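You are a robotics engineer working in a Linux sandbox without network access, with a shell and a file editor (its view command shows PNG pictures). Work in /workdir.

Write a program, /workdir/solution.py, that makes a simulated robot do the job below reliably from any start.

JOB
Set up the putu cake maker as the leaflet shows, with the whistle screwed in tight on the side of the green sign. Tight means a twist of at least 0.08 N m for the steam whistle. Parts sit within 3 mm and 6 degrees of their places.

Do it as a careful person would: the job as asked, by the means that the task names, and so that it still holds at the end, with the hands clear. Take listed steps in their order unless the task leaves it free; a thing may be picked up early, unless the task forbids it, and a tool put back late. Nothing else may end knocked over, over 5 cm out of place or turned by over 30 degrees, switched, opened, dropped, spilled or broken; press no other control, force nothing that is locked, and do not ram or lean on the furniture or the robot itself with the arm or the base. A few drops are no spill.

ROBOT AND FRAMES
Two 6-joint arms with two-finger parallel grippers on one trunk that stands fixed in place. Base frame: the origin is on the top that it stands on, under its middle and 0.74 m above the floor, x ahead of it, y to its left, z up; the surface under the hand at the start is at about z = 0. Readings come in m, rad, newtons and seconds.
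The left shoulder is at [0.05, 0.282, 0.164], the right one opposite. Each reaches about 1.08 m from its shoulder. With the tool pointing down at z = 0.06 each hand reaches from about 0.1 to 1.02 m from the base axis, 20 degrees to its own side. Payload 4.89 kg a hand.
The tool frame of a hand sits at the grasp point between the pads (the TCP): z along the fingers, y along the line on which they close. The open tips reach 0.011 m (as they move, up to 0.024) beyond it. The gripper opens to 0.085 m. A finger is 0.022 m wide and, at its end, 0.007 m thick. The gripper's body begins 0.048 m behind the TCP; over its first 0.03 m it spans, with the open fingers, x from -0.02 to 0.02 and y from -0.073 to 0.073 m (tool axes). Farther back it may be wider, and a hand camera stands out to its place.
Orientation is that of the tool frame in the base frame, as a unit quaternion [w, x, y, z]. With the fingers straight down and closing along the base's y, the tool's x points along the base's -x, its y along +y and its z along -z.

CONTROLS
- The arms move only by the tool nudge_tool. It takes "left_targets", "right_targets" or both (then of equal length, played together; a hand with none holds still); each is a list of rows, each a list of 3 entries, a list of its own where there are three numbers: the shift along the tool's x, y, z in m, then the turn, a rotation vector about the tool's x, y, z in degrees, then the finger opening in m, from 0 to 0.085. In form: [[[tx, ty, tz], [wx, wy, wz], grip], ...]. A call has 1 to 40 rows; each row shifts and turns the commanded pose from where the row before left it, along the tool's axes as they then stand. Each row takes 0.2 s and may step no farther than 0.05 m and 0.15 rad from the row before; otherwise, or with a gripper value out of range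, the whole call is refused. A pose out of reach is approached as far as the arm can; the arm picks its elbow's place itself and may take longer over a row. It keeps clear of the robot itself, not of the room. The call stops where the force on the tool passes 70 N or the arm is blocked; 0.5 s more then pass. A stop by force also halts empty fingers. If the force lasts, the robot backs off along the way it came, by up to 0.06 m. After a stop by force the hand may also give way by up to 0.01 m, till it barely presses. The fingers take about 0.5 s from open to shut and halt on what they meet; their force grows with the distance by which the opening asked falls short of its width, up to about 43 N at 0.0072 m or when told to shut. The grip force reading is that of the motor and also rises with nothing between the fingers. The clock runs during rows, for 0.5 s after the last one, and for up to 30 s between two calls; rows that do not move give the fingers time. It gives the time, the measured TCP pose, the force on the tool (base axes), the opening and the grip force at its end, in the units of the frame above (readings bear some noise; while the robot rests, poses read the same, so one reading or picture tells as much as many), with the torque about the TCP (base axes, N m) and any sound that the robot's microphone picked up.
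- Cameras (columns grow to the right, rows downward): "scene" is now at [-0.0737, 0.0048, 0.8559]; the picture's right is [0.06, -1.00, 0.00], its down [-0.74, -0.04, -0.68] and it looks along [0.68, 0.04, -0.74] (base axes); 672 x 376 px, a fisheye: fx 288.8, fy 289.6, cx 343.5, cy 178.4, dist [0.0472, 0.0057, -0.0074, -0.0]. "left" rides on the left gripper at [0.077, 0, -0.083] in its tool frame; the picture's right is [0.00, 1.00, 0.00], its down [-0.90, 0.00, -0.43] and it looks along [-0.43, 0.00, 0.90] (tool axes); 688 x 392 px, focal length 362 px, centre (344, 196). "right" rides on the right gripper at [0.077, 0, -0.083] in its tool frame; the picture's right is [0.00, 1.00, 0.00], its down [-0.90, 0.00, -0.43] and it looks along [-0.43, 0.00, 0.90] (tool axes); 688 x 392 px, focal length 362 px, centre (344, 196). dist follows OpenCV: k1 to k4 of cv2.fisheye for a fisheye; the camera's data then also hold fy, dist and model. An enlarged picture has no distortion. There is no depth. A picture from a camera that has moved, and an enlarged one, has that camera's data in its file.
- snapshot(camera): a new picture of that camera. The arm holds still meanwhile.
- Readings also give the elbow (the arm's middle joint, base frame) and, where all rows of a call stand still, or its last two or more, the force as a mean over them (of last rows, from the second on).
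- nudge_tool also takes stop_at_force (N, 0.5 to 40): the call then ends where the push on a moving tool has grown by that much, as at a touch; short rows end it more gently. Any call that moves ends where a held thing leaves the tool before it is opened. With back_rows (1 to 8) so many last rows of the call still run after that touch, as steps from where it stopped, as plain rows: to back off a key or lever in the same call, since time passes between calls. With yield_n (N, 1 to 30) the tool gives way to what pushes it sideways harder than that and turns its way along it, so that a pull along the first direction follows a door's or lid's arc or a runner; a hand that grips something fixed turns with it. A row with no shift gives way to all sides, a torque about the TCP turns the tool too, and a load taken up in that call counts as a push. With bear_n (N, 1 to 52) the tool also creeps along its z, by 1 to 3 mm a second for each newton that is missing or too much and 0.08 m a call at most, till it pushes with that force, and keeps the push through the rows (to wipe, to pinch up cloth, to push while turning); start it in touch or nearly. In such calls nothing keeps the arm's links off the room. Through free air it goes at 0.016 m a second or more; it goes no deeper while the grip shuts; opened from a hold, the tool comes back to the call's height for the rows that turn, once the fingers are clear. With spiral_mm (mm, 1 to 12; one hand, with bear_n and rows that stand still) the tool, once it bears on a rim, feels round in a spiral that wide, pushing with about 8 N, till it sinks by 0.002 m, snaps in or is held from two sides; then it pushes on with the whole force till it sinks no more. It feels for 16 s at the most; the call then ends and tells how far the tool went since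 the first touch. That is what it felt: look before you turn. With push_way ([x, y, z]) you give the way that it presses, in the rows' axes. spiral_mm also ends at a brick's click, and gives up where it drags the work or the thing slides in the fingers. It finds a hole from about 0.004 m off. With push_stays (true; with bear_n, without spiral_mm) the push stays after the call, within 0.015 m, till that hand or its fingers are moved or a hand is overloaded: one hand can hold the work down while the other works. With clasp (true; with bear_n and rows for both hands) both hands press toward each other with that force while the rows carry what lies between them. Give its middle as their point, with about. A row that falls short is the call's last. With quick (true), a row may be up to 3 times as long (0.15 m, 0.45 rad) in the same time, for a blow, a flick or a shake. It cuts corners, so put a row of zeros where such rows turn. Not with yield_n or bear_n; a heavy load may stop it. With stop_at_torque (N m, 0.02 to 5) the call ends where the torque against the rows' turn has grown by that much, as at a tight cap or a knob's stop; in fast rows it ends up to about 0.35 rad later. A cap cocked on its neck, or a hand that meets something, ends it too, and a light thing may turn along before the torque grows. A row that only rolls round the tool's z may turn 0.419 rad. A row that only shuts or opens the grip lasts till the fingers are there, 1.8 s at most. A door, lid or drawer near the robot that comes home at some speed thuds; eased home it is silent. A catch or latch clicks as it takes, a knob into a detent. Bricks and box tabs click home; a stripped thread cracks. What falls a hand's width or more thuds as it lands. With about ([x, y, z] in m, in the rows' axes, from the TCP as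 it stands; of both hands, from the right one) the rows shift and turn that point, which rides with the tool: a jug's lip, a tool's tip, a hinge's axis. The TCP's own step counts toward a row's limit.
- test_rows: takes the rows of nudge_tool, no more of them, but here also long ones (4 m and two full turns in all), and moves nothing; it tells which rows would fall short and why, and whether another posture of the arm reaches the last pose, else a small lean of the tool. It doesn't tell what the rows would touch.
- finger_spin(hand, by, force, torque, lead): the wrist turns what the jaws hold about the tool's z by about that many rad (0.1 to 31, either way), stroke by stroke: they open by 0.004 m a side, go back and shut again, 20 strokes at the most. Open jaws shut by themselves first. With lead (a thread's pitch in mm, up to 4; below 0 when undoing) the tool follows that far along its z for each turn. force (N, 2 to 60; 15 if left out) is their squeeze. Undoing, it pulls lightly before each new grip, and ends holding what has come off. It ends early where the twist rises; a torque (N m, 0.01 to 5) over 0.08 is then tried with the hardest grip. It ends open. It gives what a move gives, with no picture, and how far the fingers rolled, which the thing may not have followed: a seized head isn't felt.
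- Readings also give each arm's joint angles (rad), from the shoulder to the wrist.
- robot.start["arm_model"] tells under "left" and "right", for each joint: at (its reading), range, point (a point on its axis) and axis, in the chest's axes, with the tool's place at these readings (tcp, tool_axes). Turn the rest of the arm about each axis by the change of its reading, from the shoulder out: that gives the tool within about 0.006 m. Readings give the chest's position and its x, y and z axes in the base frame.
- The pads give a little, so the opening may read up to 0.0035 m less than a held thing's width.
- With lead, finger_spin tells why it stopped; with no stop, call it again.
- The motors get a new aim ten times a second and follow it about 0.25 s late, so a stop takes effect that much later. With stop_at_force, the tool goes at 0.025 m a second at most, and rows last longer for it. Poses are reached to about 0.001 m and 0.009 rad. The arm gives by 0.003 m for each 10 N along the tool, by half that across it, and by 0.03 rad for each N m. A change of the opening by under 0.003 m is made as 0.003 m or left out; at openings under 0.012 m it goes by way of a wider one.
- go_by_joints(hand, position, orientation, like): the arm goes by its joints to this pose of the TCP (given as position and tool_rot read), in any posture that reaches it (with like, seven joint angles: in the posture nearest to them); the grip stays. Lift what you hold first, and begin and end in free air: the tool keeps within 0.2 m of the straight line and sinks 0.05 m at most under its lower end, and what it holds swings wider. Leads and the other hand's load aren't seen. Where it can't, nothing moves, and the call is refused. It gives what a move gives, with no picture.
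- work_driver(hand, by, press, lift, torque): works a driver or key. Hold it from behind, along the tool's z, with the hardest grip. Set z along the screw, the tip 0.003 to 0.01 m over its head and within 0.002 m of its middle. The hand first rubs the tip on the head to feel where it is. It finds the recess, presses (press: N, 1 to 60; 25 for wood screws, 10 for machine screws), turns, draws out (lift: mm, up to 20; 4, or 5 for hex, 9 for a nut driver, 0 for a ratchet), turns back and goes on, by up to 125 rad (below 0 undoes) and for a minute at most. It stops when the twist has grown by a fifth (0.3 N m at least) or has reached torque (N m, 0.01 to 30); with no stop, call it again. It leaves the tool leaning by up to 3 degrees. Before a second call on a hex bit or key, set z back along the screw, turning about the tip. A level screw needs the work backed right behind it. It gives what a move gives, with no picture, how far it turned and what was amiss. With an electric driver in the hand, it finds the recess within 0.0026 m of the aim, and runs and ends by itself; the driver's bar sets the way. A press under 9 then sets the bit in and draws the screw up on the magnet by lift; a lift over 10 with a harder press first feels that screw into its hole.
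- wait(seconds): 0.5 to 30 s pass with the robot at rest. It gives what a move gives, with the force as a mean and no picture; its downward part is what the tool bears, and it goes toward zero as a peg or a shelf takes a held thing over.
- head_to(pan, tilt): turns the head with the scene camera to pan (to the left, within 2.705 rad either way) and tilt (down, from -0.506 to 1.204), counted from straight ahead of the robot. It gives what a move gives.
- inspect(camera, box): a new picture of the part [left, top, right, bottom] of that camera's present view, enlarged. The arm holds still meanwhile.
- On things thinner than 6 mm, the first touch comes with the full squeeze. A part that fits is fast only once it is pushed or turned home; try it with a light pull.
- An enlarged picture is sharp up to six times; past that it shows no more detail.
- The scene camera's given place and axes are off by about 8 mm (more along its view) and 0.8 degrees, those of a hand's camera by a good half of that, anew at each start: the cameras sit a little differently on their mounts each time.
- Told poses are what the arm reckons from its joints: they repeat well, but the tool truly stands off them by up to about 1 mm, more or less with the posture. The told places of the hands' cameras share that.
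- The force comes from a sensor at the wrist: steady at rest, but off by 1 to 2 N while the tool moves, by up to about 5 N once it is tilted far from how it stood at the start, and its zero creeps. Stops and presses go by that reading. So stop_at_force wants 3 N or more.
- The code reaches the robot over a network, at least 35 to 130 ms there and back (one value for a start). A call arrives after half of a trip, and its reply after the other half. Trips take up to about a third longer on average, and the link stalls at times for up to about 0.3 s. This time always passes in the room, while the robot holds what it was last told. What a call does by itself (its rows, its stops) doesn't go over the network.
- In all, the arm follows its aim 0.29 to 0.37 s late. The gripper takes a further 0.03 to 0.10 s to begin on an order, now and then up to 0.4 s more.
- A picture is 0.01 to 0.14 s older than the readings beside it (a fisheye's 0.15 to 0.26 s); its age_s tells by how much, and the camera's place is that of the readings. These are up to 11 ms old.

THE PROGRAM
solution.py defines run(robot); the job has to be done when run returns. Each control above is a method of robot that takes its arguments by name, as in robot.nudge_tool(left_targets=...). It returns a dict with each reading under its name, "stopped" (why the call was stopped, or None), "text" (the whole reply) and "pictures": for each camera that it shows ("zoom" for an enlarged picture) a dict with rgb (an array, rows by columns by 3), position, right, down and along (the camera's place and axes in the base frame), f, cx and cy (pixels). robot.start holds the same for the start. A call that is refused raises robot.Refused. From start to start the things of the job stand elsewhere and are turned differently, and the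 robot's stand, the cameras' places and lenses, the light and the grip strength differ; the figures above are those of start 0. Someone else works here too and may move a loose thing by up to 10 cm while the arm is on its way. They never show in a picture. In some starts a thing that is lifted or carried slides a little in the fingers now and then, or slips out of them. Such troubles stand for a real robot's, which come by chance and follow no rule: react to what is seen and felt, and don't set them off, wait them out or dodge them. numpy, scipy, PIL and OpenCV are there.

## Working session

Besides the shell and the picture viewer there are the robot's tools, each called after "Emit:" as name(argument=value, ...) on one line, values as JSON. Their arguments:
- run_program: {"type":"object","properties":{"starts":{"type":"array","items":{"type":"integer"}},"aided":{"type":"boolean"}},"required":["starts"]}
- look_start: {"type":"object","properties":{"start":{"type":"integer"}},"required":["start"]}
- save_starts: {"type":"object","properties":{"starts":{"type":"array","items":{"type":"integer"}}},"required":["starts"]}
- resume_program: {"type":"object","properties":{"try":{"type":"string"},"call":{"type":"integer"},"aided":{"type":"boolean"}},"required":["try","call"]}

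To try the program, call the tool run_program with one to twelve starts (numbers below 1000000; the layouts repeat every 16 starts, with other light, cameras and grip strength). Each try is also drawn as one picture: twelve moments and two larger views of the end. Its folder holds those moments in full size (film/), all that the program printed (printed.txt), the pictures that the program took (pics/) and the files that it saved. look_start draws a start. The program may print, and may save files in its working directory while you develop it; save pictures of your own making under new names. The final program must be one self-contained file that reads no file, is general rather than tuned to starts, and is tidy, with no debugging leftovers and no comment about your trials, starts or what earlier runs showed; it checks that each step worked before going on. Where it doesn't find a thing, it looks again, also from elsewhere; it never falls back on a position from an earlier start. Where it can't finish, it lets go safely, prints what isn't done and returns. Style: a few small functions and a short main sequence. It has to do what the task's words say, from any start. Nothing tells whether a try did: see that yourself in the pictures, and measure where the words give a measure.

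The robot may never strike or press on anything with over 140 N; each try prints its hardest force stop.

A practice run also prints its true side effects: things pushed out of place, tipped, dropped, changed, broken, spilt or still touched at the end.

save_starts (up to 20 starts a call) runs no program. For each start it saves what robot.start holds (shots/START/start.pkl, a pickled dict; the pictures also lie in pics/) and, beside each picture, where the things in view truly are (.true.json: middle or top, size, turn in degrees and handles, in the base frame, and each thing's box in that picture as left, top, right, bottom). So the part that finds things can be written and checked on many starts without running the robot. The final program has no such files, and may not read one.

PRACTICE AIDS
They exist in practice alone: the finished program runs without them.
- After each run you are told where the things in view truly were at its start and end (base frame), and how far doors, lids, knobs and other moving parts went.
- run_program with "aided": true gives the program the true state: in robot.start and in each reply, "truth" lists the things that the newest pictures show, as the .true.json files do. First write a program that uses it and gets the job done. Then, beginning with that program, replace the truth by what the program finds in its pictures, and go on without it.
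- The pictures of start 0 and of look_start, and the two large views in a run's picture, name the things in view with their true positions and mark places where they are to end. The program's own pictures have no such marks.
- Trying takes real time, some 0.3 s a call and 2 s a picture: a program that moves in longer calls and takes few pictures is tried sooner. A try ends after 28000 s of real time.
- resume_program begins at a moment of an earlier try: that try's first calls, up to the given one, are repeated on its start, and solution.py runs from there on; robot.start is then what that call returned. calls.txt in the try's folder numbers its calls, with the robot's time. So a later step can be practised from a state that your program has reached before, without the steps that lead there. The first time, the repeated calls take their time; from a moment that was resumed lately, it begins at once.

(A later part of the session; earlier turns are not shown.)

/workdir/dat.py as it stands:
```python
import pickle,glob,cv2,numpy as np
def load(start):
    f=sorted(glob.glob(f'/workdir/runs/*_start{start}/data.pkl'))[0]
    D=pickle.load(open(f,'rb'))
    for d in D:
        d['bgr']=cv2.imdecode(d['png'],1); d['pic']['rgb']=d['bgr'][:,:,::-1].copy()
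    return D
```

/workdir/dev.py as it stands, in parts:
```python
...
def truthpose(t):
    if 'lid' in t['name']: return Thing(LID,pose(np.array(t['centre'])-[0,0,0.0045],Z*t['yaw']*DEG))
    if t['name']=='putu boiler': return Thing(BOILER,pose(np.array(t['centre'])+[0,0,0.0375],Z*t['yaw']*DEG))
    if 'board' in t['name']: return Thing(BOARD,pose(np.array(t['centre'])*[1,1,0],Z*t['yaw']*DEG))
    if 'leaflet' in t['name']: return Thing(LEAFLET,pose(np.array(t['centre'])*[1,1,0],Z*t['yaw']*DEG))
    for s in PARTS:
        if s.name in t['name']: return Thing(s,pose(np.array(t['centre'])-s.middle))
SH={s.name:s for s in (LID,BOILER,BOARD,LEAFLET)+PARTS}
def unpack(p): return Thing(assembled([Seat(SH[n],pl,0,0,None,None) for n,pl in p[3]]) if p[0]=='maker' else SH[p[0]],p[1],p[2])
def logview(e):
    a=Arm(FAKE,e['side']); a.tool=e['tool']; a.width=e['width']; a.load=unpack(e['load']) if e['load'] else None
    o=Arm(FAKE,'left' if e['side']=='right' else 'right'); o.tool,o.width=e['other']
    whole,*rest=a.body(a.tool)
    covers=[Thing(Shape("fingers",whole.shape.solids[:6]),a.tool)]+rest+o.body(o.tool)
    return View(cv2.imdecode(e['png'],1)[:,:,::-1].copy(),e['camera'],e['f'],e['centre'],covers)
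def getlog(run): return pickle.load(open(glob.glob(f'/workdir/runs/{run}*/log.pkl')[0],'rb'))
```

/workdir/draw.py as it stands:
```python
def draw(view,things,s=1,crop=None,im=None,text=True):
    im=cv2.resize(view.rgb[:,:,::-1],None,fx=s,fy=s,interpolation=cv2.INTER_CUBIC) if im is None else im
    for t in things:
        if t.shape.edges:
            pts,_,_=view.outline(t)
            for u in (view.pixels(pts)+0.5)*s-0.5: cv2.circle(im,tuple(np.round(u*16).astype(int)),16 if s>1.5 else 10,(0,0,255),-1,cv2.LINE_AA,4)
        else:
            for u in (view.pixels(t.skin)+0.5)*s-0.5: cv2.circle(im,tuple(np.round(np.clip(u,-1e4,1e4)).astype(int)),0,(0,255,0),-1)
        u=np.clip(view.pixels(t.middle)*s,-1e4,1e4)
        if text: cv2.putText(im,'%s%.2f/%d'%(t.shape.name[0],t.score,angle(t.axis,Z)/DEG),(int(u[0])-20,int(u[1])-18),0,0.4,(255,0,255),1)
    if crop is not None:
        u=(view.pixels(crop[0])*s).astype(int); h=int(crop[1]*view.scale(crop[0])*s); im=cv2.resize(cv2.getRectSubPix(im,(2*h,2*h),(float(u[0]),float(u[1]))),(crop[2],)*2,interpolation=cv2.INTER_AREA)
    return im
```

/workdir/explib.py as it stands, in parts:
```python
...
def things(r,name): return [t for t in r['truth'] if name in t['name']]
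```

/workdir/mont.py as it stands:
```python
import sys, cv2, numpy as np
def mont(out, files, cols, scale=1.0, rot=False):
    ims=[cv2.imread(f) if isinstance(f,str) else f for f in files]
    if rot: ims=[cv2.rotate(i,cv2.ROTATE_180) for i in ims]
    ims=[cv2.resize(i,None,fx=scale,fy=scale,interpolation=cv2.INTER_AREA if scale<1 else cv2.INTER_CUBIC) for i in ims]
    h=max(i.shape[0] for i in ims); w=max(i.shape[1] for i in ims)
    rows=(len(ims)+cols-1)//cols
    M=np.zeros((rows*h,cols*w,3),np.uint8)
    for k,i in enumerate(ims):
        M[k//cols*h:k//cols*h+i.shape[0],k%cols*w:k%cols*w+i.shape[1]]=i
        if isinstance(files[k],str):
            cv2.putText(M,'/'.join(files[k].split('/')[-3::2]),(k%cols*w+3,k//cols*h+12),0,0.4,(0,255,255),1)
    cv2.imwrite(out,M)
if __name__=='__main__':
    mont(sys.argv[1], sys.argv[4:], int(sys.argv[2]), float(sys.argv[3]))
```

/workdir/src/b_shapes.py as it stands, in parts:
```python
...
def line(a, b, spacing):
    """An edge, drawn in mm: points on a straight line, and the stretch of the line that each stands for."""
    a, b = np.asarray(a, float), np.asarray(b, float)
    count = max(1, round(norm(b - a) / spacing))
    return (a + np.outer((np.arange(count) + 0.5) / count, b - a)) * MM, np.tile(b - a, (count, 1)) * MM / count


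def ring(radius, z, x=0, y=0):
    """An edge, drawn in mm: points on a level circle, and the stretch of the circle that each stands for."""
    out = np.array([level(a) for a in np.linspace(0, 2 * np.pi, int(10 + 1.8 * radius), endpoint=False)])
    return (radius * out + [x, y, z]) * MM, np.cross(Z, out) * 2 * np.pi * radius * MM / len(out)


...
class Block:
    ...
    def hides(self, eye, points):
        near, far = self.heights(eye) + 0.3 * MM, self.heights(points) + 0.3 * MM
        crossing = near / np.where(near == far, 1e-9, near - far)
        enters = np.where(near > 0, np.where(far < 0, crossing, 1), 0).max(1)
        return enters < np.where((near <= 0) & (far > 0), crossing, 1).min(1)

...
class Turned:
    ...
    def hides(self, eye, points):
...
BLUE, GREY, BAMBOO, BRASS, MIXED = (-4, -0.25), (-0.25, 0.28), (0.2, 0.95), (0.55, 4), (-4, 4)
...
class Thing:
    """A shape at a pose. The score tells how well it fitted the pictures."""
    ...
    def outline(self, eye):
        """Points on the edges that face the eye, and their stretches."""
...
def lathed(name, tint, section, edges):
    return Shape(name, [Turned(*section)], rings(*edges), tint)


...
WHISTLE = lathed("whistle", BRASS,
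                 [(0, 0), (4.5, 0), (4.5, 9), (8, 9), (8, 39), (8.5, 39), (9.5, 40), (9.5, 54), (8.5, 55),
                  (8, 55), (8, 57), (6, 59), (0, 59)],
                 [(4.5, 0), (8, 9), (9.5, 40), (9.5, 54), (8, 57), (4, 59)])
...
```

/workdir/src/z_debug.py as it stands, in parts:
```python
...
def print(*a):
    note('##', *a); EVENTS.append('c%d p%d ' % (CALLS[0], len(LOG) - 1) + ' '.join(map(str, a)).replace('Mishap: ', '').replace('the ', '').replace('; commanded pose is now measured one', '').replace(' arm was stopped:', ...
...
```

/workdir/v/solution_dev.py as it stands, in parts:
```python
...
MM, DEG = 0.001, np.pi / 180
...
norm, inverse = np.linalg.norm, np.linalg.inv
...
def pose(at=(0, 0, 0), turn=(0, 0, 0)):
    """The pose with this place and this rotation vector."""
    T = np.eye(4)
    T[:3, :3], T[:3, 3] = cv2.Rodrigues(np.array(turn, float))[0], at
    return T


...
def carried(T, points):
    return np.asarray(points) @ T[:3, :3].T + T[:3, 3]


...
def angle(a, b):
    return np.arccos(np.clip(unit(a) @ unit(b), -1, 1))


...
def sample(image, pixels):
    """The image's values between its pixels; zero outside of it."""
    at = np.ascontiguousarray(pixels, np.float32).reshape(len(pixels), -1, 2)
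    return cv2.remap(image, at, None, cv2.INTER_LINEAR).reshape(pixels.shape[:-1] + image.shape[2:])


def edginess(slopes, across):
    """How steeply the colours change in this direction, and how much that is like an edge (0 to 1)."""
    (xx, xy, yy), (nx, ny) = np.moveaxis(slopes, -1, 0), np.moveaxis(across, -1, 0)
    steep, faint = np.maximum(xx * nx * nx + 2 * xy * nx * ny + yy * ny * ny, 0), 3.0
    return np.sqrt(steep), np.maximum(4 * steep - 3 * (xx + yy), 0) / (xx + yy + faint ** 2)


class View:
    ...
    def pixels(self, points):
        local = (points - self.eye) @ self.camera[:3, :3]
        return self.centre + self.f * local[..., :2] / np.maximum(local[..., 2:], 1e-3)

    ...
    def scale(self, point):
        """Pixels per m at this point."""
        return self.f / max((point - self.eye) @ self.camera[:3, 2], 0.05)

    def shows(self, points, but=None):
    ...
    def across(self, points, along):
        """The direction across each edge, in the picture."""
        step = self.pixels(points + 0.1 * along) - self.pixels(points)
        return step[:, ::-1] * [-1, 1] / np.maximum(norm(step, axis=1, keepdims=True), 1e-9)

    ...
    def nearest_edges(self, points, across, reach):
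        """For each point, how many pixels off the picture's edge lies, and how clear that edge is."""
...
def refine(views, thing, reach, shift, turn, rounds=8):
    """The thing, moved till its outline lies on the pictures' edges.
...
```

```bash
cd /workdir && export OMP_NUM_THREADS=1 && cat > sl2.py <<'E'
# sl2.py cols scale run:idx[n] ...   (n = no overlay)
import sys
from dev import *
ims=[]; cache={}
for a in sys.argv[3:]:
    run,i=a.split(':'); plain=i.endswith('n'); i=int(i.rstrip('n'))
    if run not in cache: cache[run]=getlog(run+'/../'+run) if False else pickle.load(open(f'runs/{run}/log.pkl','rb'))
    e=cache[run][i]; v=logview(e); v.covers=v.covers[:1]
    im=draw(v,[] if plain else [unpack(p) for p in e['fits']],1); cv2.putText(im,'%s %d %s'%(run[4:],i,e['side']),(5,22),0,.7,(0,255,255),2); ims.append(im)
mont('v/a.png',ims,int(sys.argv[1]),float(sys.argv[2]))
E
python3 sl2.py 2 1 028_start13:37n 028_start13:37 028_start7:30n 028_start7:30 028_start13:36n 028_start13:36
```

```text
(no output)
```

View /workdir/v/a.png

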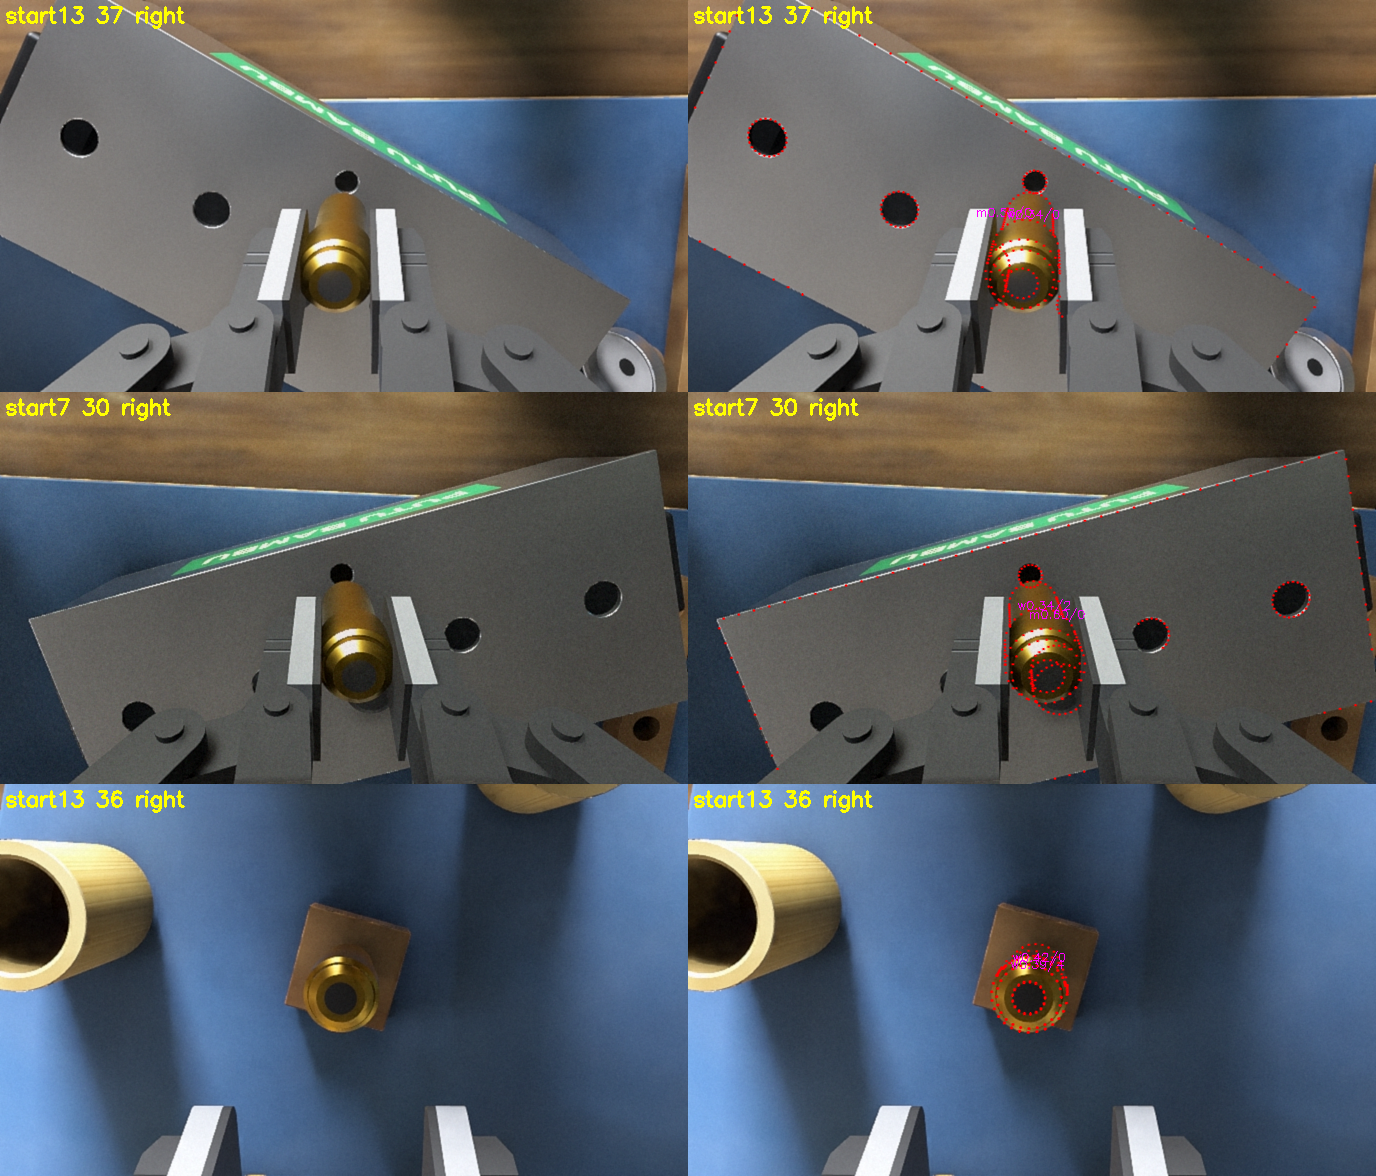

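```bash
cd /workdir && export OMP_NUM_THREADS=1 && cat draw.py && cat > t23.py <<'E'
from dev import *
def crop(run,i,things,k=5,half=75):
    e=pickle.load(open(f'runs/{run}/log.pkl','rb'))[i]; v=logview(e); v.covers=v.covers[:1]
    t=things(e); c=v.pixels(t[0].middle).round().astype(int)
    x0,y0=max(c[0]-half,0),max(c[1]-half,0)
    a=cv2.resize(v.rgb[y0:y0+2*half,x0:x0+2*half,::-1],None,fx=k,fy=k,interpolation=cv2.INTER_CUBIC); b=a.copy()
    for th,col in zip(t,[(0,0,255),(0,255,0)]):
        p,_,_=v.outline(th)
        for q in (v.pixels(p)-[x0,y0]+.5)*k: cv2.circle(b,tuple(q.astype(int)),2,col,-1)
    return [a,b]
if __name__=='__main__':
    held=lambda e:[unpack(e['fits'][-1]),Thing(WHISTLE,e['tool']@e['load'][1])]
    ims=crop('028_start13',37,held,4)+crop('028_start7',30,held,4)+crop('028_start7',31,lambda e:[unpack(e['fits'][-1])],4)
    mont('v/a.png',[ims[i] for i in (0,2,4,1,3,5)],3,1)
E
python3 t23.py
```

```text
def draw(view,things,s=1,crop=None,im=None,text=True):
    im=cv2.resize(view.rgb[:,:,::-1],None,fx=s,fy=s,interpolation=cv2.INTER_CUBIC) if im is None else im
    for t in things:
        if t.shape.edges:
            pts,_,_=view.outline(t)
            for u in (view.pixels(pts)+0.5)*s-0.5: cv2.circle(im,tuple(np.round(u*16).astype(int)),16 if s>1.5 else 10,(0,0,255),-1,cv2.LINE_AA,4)
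        else:
            for u in (view.pixels(t.skin)+0.5)*s-0.5: cv2.circle(im,tuple(np.round(np.clip(u,-1e4,1e4)).astype(int)),0,(0,255,0),-1)
        u=np.clip(view.pixels(t.middle)*s,-1e4,1e4)
        if text: cv2.putText(im,'%s%.2f/%d'%(t.shape.name[0],t.score,angle(t.axis,Z)/DEG),(int(u[0])-20,int(u[1])-18),0,0.4,(255,0,255),1)
    if crop is not None:
        u=(view.pixels(crop[0])*s).astype(int); h=int(crop[1]*view.scale(crop[0])*s); im=cv2.resize(cv2.getRectSubPix(im,(2*h,2*h),(float(u[0]),float(u[1]))),(crop[2],)*2,interpolation=cv2.INTER_AREA)
    return im
```

View /workdir/v/a.png

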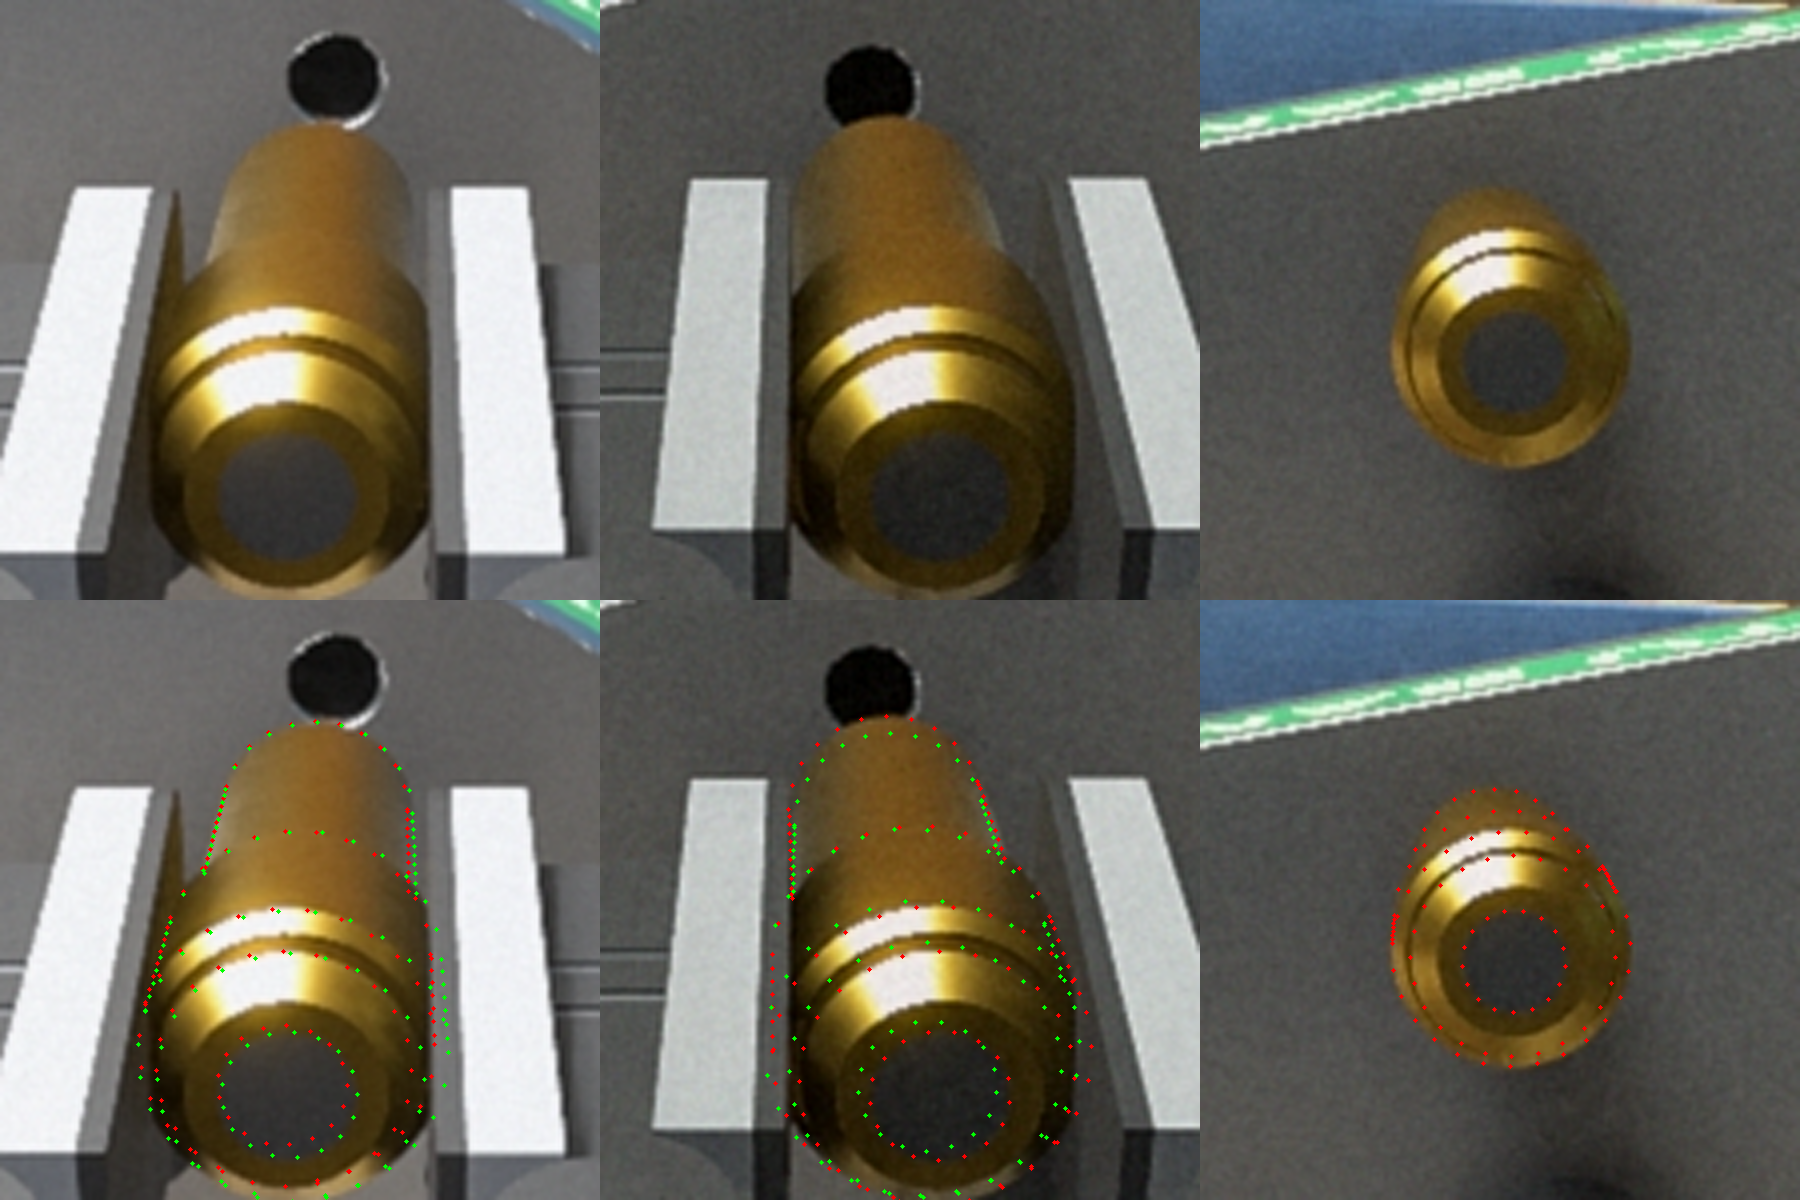

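```bash
cd /workdir && export OMP_NUM_THREADS=1 && cat > hd.py <<'E'
# gathers in-hand pictures with truth -> held.pkl
from dev import *
out=[]
for f in sorted(glob.glob('runs/02[1-9]_*/log.pkl')+glob.glob('runs/0[3-9][0-9]_*/log.pkl')):
    for i,e in enumerate(pickle.load(open(f,'rb'))):
        if e['load'] and e['fits'] and e['fits'][-1][0]==e['load'][0] and e['truth'] and e['about'] is not None:
            prior=Thing(SH[e['load'][0]],e['tool']@e['load'][1]); c=[u for u in e['truth'] if prior.shape.name in u['name']]
            if not c: continue
            u=min(c,key=lambda u:norm(prior.middle-u['centre']))
            if norm(prior.middle-u['centre'])<0.03: out.append((f[5:-8],i,e,u))
pickle.dump(out,open('held.pkl','wb')); print(len(out)); print(out[0][3])
for n in ('lid','whistle','nozzle','strainer','mould'):
    P=[];F=[]
    for run,i,e,u in out:
        if e['load'][0]!=n: continue
        prior=Thing(SH[n],e['tool']@e['load'][1]); fit=unpack(e['fits'][-1]); p=(np.array(u['centre'])-prior.middle)*1e3; q=(fit.middle-u['centre'])*1e3
        P.append(p);F.append(q)
        if norm(p)>3.5 or norm(q)>3.2: print('  ',n,run,i,'true slide',p.round(1),'tilt true %d prior %.0f fit %.0f'%(u['tilt'],angle(prior.axis,Z)/DEG,angle(fit.axis,Z)/DEG),'fit err',q.round(1),'score %.2f'%fit.score,'lean %.0f'%(angle(e['tool'][:3,2],-Z)/DEG))
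    P,F=np.array(P),np.array(F); print(n,len(P),'prior median abs',np.median(abs(P),0).round(2),'fit median abs',np.median(abs(F),0).round(2),'mean',F.mean(0).round(2))
E
python3 hd.py
```

```text
264
{'name': 'boiler lid', 'centre': [0.275, -0.13, 0.14], 'size': [0.274, 0.114, 0.035], 'yaw': -90.0, 'tilt': 0, 'foot_top_z': [0.122, 0.158]}
lid 23 prior median abs [0.45 0.5  0.26] fit median abs [0.51 0.3  0.18] mean [0.23 0.02 0.02]
   whistle 023_start2 59 true slide [-4.1 -0.7 -3.8] tilt true 9 prior 0 fit 9 fit err [ 0.2  0.9 -0.2] score 0.57 lean 15
   whistle 028_start1 46 true slide [ 0.2 -0.8 -1.8] tilt true 1 prior 0 fit 1 fit err [ 1.3  1.1 -3.8] score 0.38 lean 15
   whistle 028_start13 37 true slide [-0.2 -0.   0.3] tilt true 0 prior 0 fit 1 fit err [ 1.8 -0.5 -5.5] score 0.34 lean 15
   whistle 028_start4 33 true slide [-0.5 -0.5 -6.4] tilt true 1 prior 0 fit 0 fit err [0.5 0.2 1.5] score 0.53 lean 15
whistle 22 prior median abs [0.78 0.45 0.75] fit median abs [0.45 0.37 0.93] mean [ 0.48  0.05 -0.01]
   nozzle 021_start11 33 true slide [ -0.6  -0.6 -10. ] tilt true 0 prior 0 fit 1 fit err [ 0.7  0.  -0. ] score 0.53 lean 0
   nozzle 022_start6 38 true slide [-0.8 -0.5 -9.3] tilt true 1 prior 1 fit 1 fit err [ 0.6 -0.6 -0.8] score 0.60 lean 0
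   nozzle 023_start14 51 true slide [  0.9  -0.1 -14.1] tilt true 5 prior 4 fit 5 fit err [ 0.1  0.5 -1.4] score 0.46 lean 13
nozzle 80 prior median abs [0.51 0.37 0.58] fit median abs [0.51 0.37 0.42] mean [ 0.49 -0.19 -0.37]
   strainer 028_start14 72 true slide [1.1 1.  2.4] tilt true 1 prior 0 fit 1 fit err [-1.1 -1.4 -3.2] score 0.52 lean 2
strainer 77 prior median abs [0.61 0.35 0.6 ] fit median abs [0.99 0.32 0.74] mean [ 0.75 -0.13 -0.86]
   mould 021_start11 66 true slide [ -0.7  -0.  -15. ] tilt true 4 prior 1 fit 3 fit err [-0.6 -0.   0.2] score 0.44 lean 1
   mould 023_start14 34 true slide [ 1.1 -4.8 -2.5] tilt true 4 prior 0 fit 8 fit err [-0.3 -1.1 -9. ] score 0.33 lean 15
   mould 023_start14 41 true slide [-4.9  2.7  9.8] tilt true 0 prior 0 fit 1 fit err [ 0.7 -0.3  0. ] score 0.49 lean 7
   mould 023_start4 29 true slide [-1.9 -0.5  0.8] tilt true 0 prior 0 fit 1 fit err [ 2.8  0.5 -1.5] score 0.47 lean 0
mould 62 prior median abs [0.69 0.45 1.11] fit median abs [0.77 0.27 0.83] mean [ 0.85 -0.17 -0.91]
```

```bash
cd /workdir && export OMP_NUM_THREADS=1 && cat > t24.py <<'E'
from dev import *
import dev, sys
H=pickle.load(open('held.pkl','rb'))
W=[(0, 0), (4.5, 0), (4.5, 9), (8, 9), (8, 39), (8.5, 39), (9.5, 40), (9.5, 54), (8.5, 55),(8, 55), (8, 57), (6, 59), (0, 59)]
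cands=[(4,59),(4.2,59),(5.8,59),(6,59),(6.2,59),(8,57),(8,56.5),(8,55),(8.5,55),(9.5,54),(9.5,40),(8,9),(4.5,0),(8,39)]
acc={c:[] for c in cands}
base=lathed('whistle',BRASS,W,[(4.5,0),(8,9),(9.5,54),(8,57),(6,59),(4,59)])
n=0
for f in sorted(glob.glob('runs/02[38]_*/log.pkl')):
    for i,e in enumerate(pickle.load(open(f,'rb'))):
        for p in e['fits'][-1:]:
            if p[0]=='whistle' and p[2]>0.4 and e['about'] is not None:
                v=logview(e); v.covers=v.covers[:1]; t=refine([v],Thing(base,p[1]),1*MM,2*MM,0.03); n+=1
                for c in cands:
                    pts,al=ring(*c); pts,al=carried(t.pose,pts),al@t.pose[:3,:3].T; m=~t.hides(v.eye,pts)&v.shows(pts)
                    if m.sum()>3:
                        ac=v.across(pts[m],al[m]); w=max(1,.3*MM*v.scale(t.middle)); off,cl=v.nearest_edges(pts[m],ac,w)
                        acc[c].append(((cl*np.exp(-(off/w)**2/2)).mean(),np.average(off,weights=cl+1e-6)/v.scale(t.middle)*1e3))
print(n)
for c in cands: print(c,len(acc[c]),np.mean(acc[c],0).round(2))
E
python3 t24.py; python3 sl2.py 2 1 028_start1:21 028_start1:31 028_start1:39 028_start1:40 028_start10:20 028_start10:27
```

```text
92
(4, 59) 87 [ 0.85 -0.04]
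(4.2, 59) 87 [ 0.63 -0.27]
(5.8, 59) 92 [0.5  0.15]
(6, 59) 92 [ 0.55 -0.03]
(6.2, 59) 92 [ 0.41 -0.23]
(8, 57) 92 [0.45 0.18]
(8, 56.5) 92 [0.4  0.13]
(8, 55) 92 [0.4  0.02]
(8.5, 55) 92 [0.41 0.13]
(9.5, 54) 92 [0.67 0.01]
(9.5, 40) 91 [ 0.43 -0.09]
(8, 9) 73 [ 0.53 -0.05]
(4.5, 0) 12 [ 0.19 -0.05]
(8, 39) 6 [ 0.27 -0.23]
```

View /workdir/v/a.png

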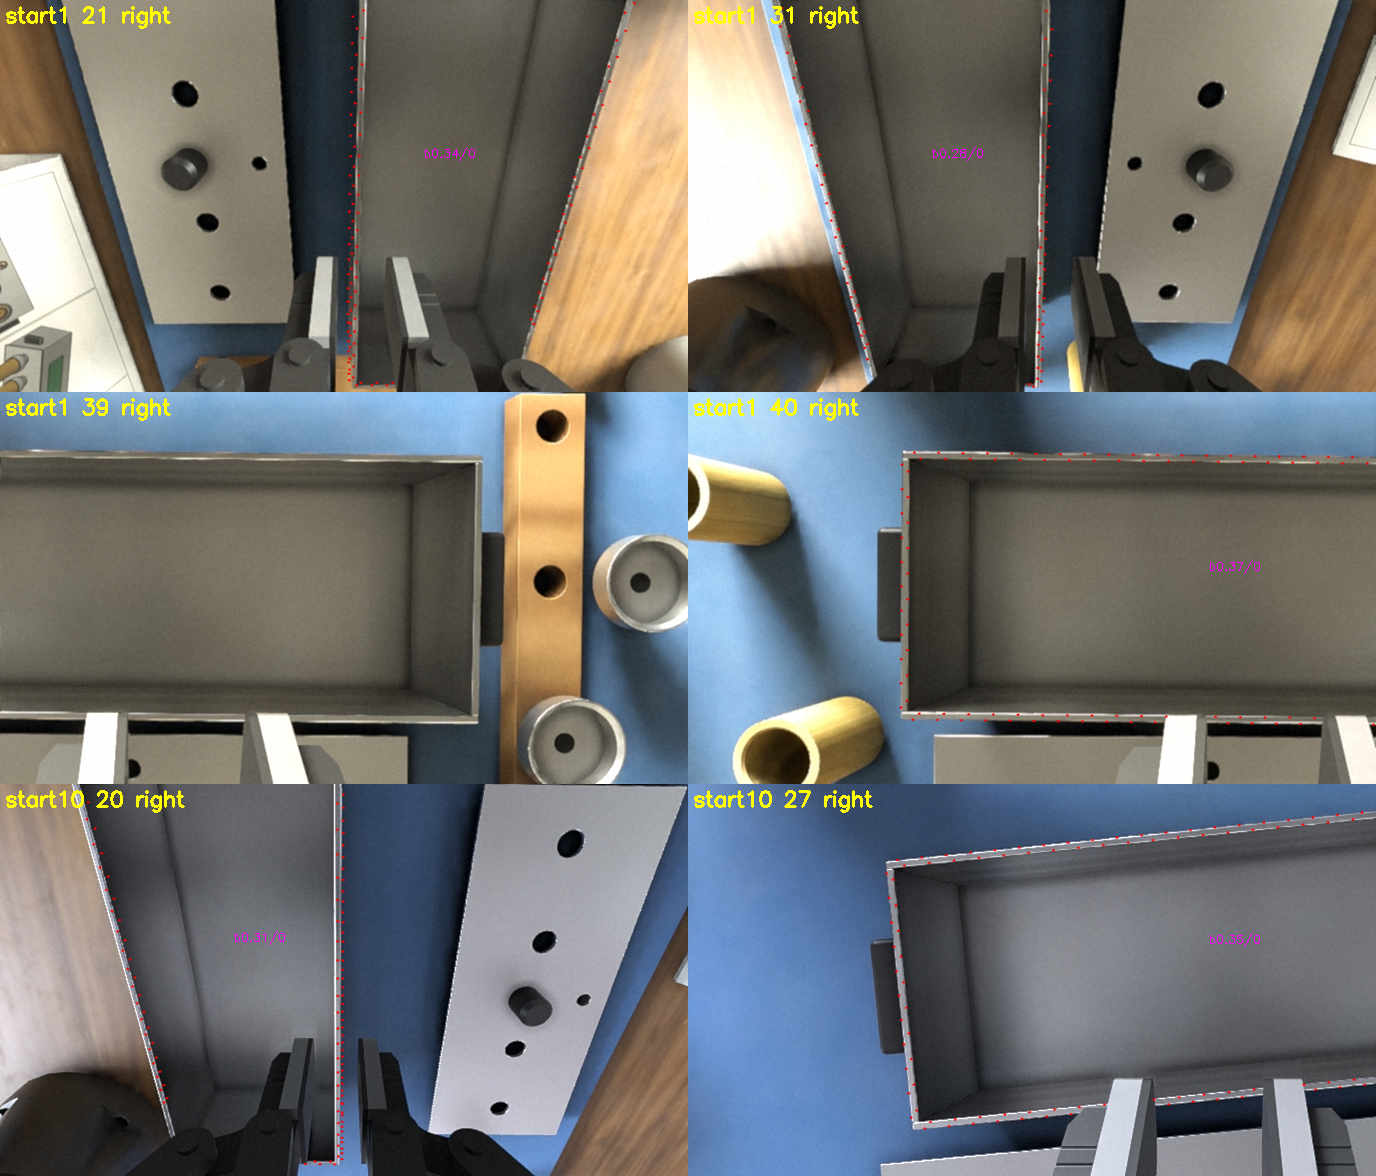

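```bash
cd /workdir && export OMP_NUM_THREADS=1 && cat > t25.py <<'E'
from dev import *
M=[]
for f in sorted(glob.glob('runs/02[1238]_*/log.pkl')):
    L=pickle.load(open(f,'rb'))
    for i,e in enumerate(L):
        if e['size']==0.16 and e['fits'] and e['fits'][-1][0]=='boiler' and L[i-1]['size']==0.16:
            M.append((f[5:-8],[L[i-1],e],e['fits'][-1],[u for u in e['truth'] if u['name']=='putu boiler'][0]))
pickle.dump(M,open('meas.pkl','wb')); print(len(M))
offs=np.arange(-6,3.1,0.5); prof={k:[] for k in ('long','short')}
ims=[]
for run,es,p,u in M:
    t=unpack(p); print(run,'%.2f'%t.score,((t.middle-u['centre'])*1e3).round(1),end=' | ')
    for k in prof:
        row=[]
        for o in offs:
            ed=[line((-125,s*(55+o),0),(125,s*(55+o),0),5) for s in (-1,1)] if k=='long' else [line((s*(135+o),-48,0),(s*(135+o),48,0),3) for s in (-1,1)]
            pts,al=(np.concatenate(c) for c in zip(*ed)); pts,al=carried(t.pose,pts),al@t.pose[:3,:3].T; sc=[]
            for e in es:
                v=e.get('v') or e.setdefault('v',logview(e)); m=v.shows(pts)
                st,cl=edginess(sample(v.slopes,v.pixels(pts[m])),v.across(pts[m],al[m])); sc+=list(st)
            row.append(np.mean(sc))
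        prof[k].append(row)
print(); print(offs)
for k in prof: print(k,np.mean(prof[k],0).round(0))
for run,es,p,u in M[-8:-4]:
    v=es[1]['v']; t=unpack(p); c=carried(t.pose,[.135,.03,0]); a=draw(v,[t],4,crop=(c,.035,450),text=False); b=draw(v,[],4,crop=(c,.035,450)); ims+=[b,a]
mont('v/a.png',ims,4,1)
E
python3 t25.py
```

```text
26
021_start11 0.65 [ 0.1 -0.2 -1.3] | 021_start5 0.51 [ 0.7 -0.4 -2. ] | 021_start6 0.65 [ 0.7 -0.3 -1.7] | 022_start0 0.60 [ 0.9  0.2 -1.6] | 022_start4 0.64 [ 1.3  0.3 -1.2] | 022_start5 0.52 [ 1.1 -0.  -2.1] | 022_start5 0.52 [ 0.1 -0.4 -2. ] | 022_start6 0.63 [ 0.4 -0.1 -1.8] | 023_start10 0.56 [ 2.  -0.9 -1.2] | 023_start12 0.54 [-0.5 -0.1 -1.3] | 023_start13 0.56 [ 0.5 -0.3 -1.2] | 023_start14 0.60 [-0.9  0.1 -1.2] | 023_start15 0.61 [ 0.9  0.4 -1.4] | 023_start2 0.61 [ 0.5  0.3 -0.8] | 023_start2 0.61 [ 0.3  0.5 -1. ] | 023_start4 0.52 [ 0.9  0.5 -1. ] | 023_start6 0.59 [ 0.3 -0.2 -1.7] | 028_start1 0.37 [ 0.8  0.2 -1.4] | 028_start10 0.35 [ 1.4 -0.6 -0.8] | 028_start12 0.38 [-2.9  3.4 -1.6] | 028_start12 0.38 [-0.4 -0.1 -1.6] | 028_start13 0.55 [ 0.8  0.1 -1.2] | 028_start14 0.50 [-0.9  0.8 -1.8] | 028_start2 0.61 [ 1.   0.3 -1. ] | 028_start4 0.41 [ 1.8  0.5 -1.9] | 028_start7 0.53 [ 0.7  0.2 -1.8] | 
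[-6.  -5.5 -5.  -4.5 -4.  -3.5 -3.  -2.5 -2.  -1.5 -1.  -0.5  0.   0.5
  1.   1.5  2.   2.5  3. ]
long [ 2.  2.  2.  1.  3. 13. 27. 22. 12.  5.  8. 17. 29. 22.  6.  2.  1.  1.
  1.]
short [ 1.  2.  2.  2.  2.  9. 27. 32. 16.  9.  4. 10. 24. 26. 11.  2.  1.  1.
  1.]
```

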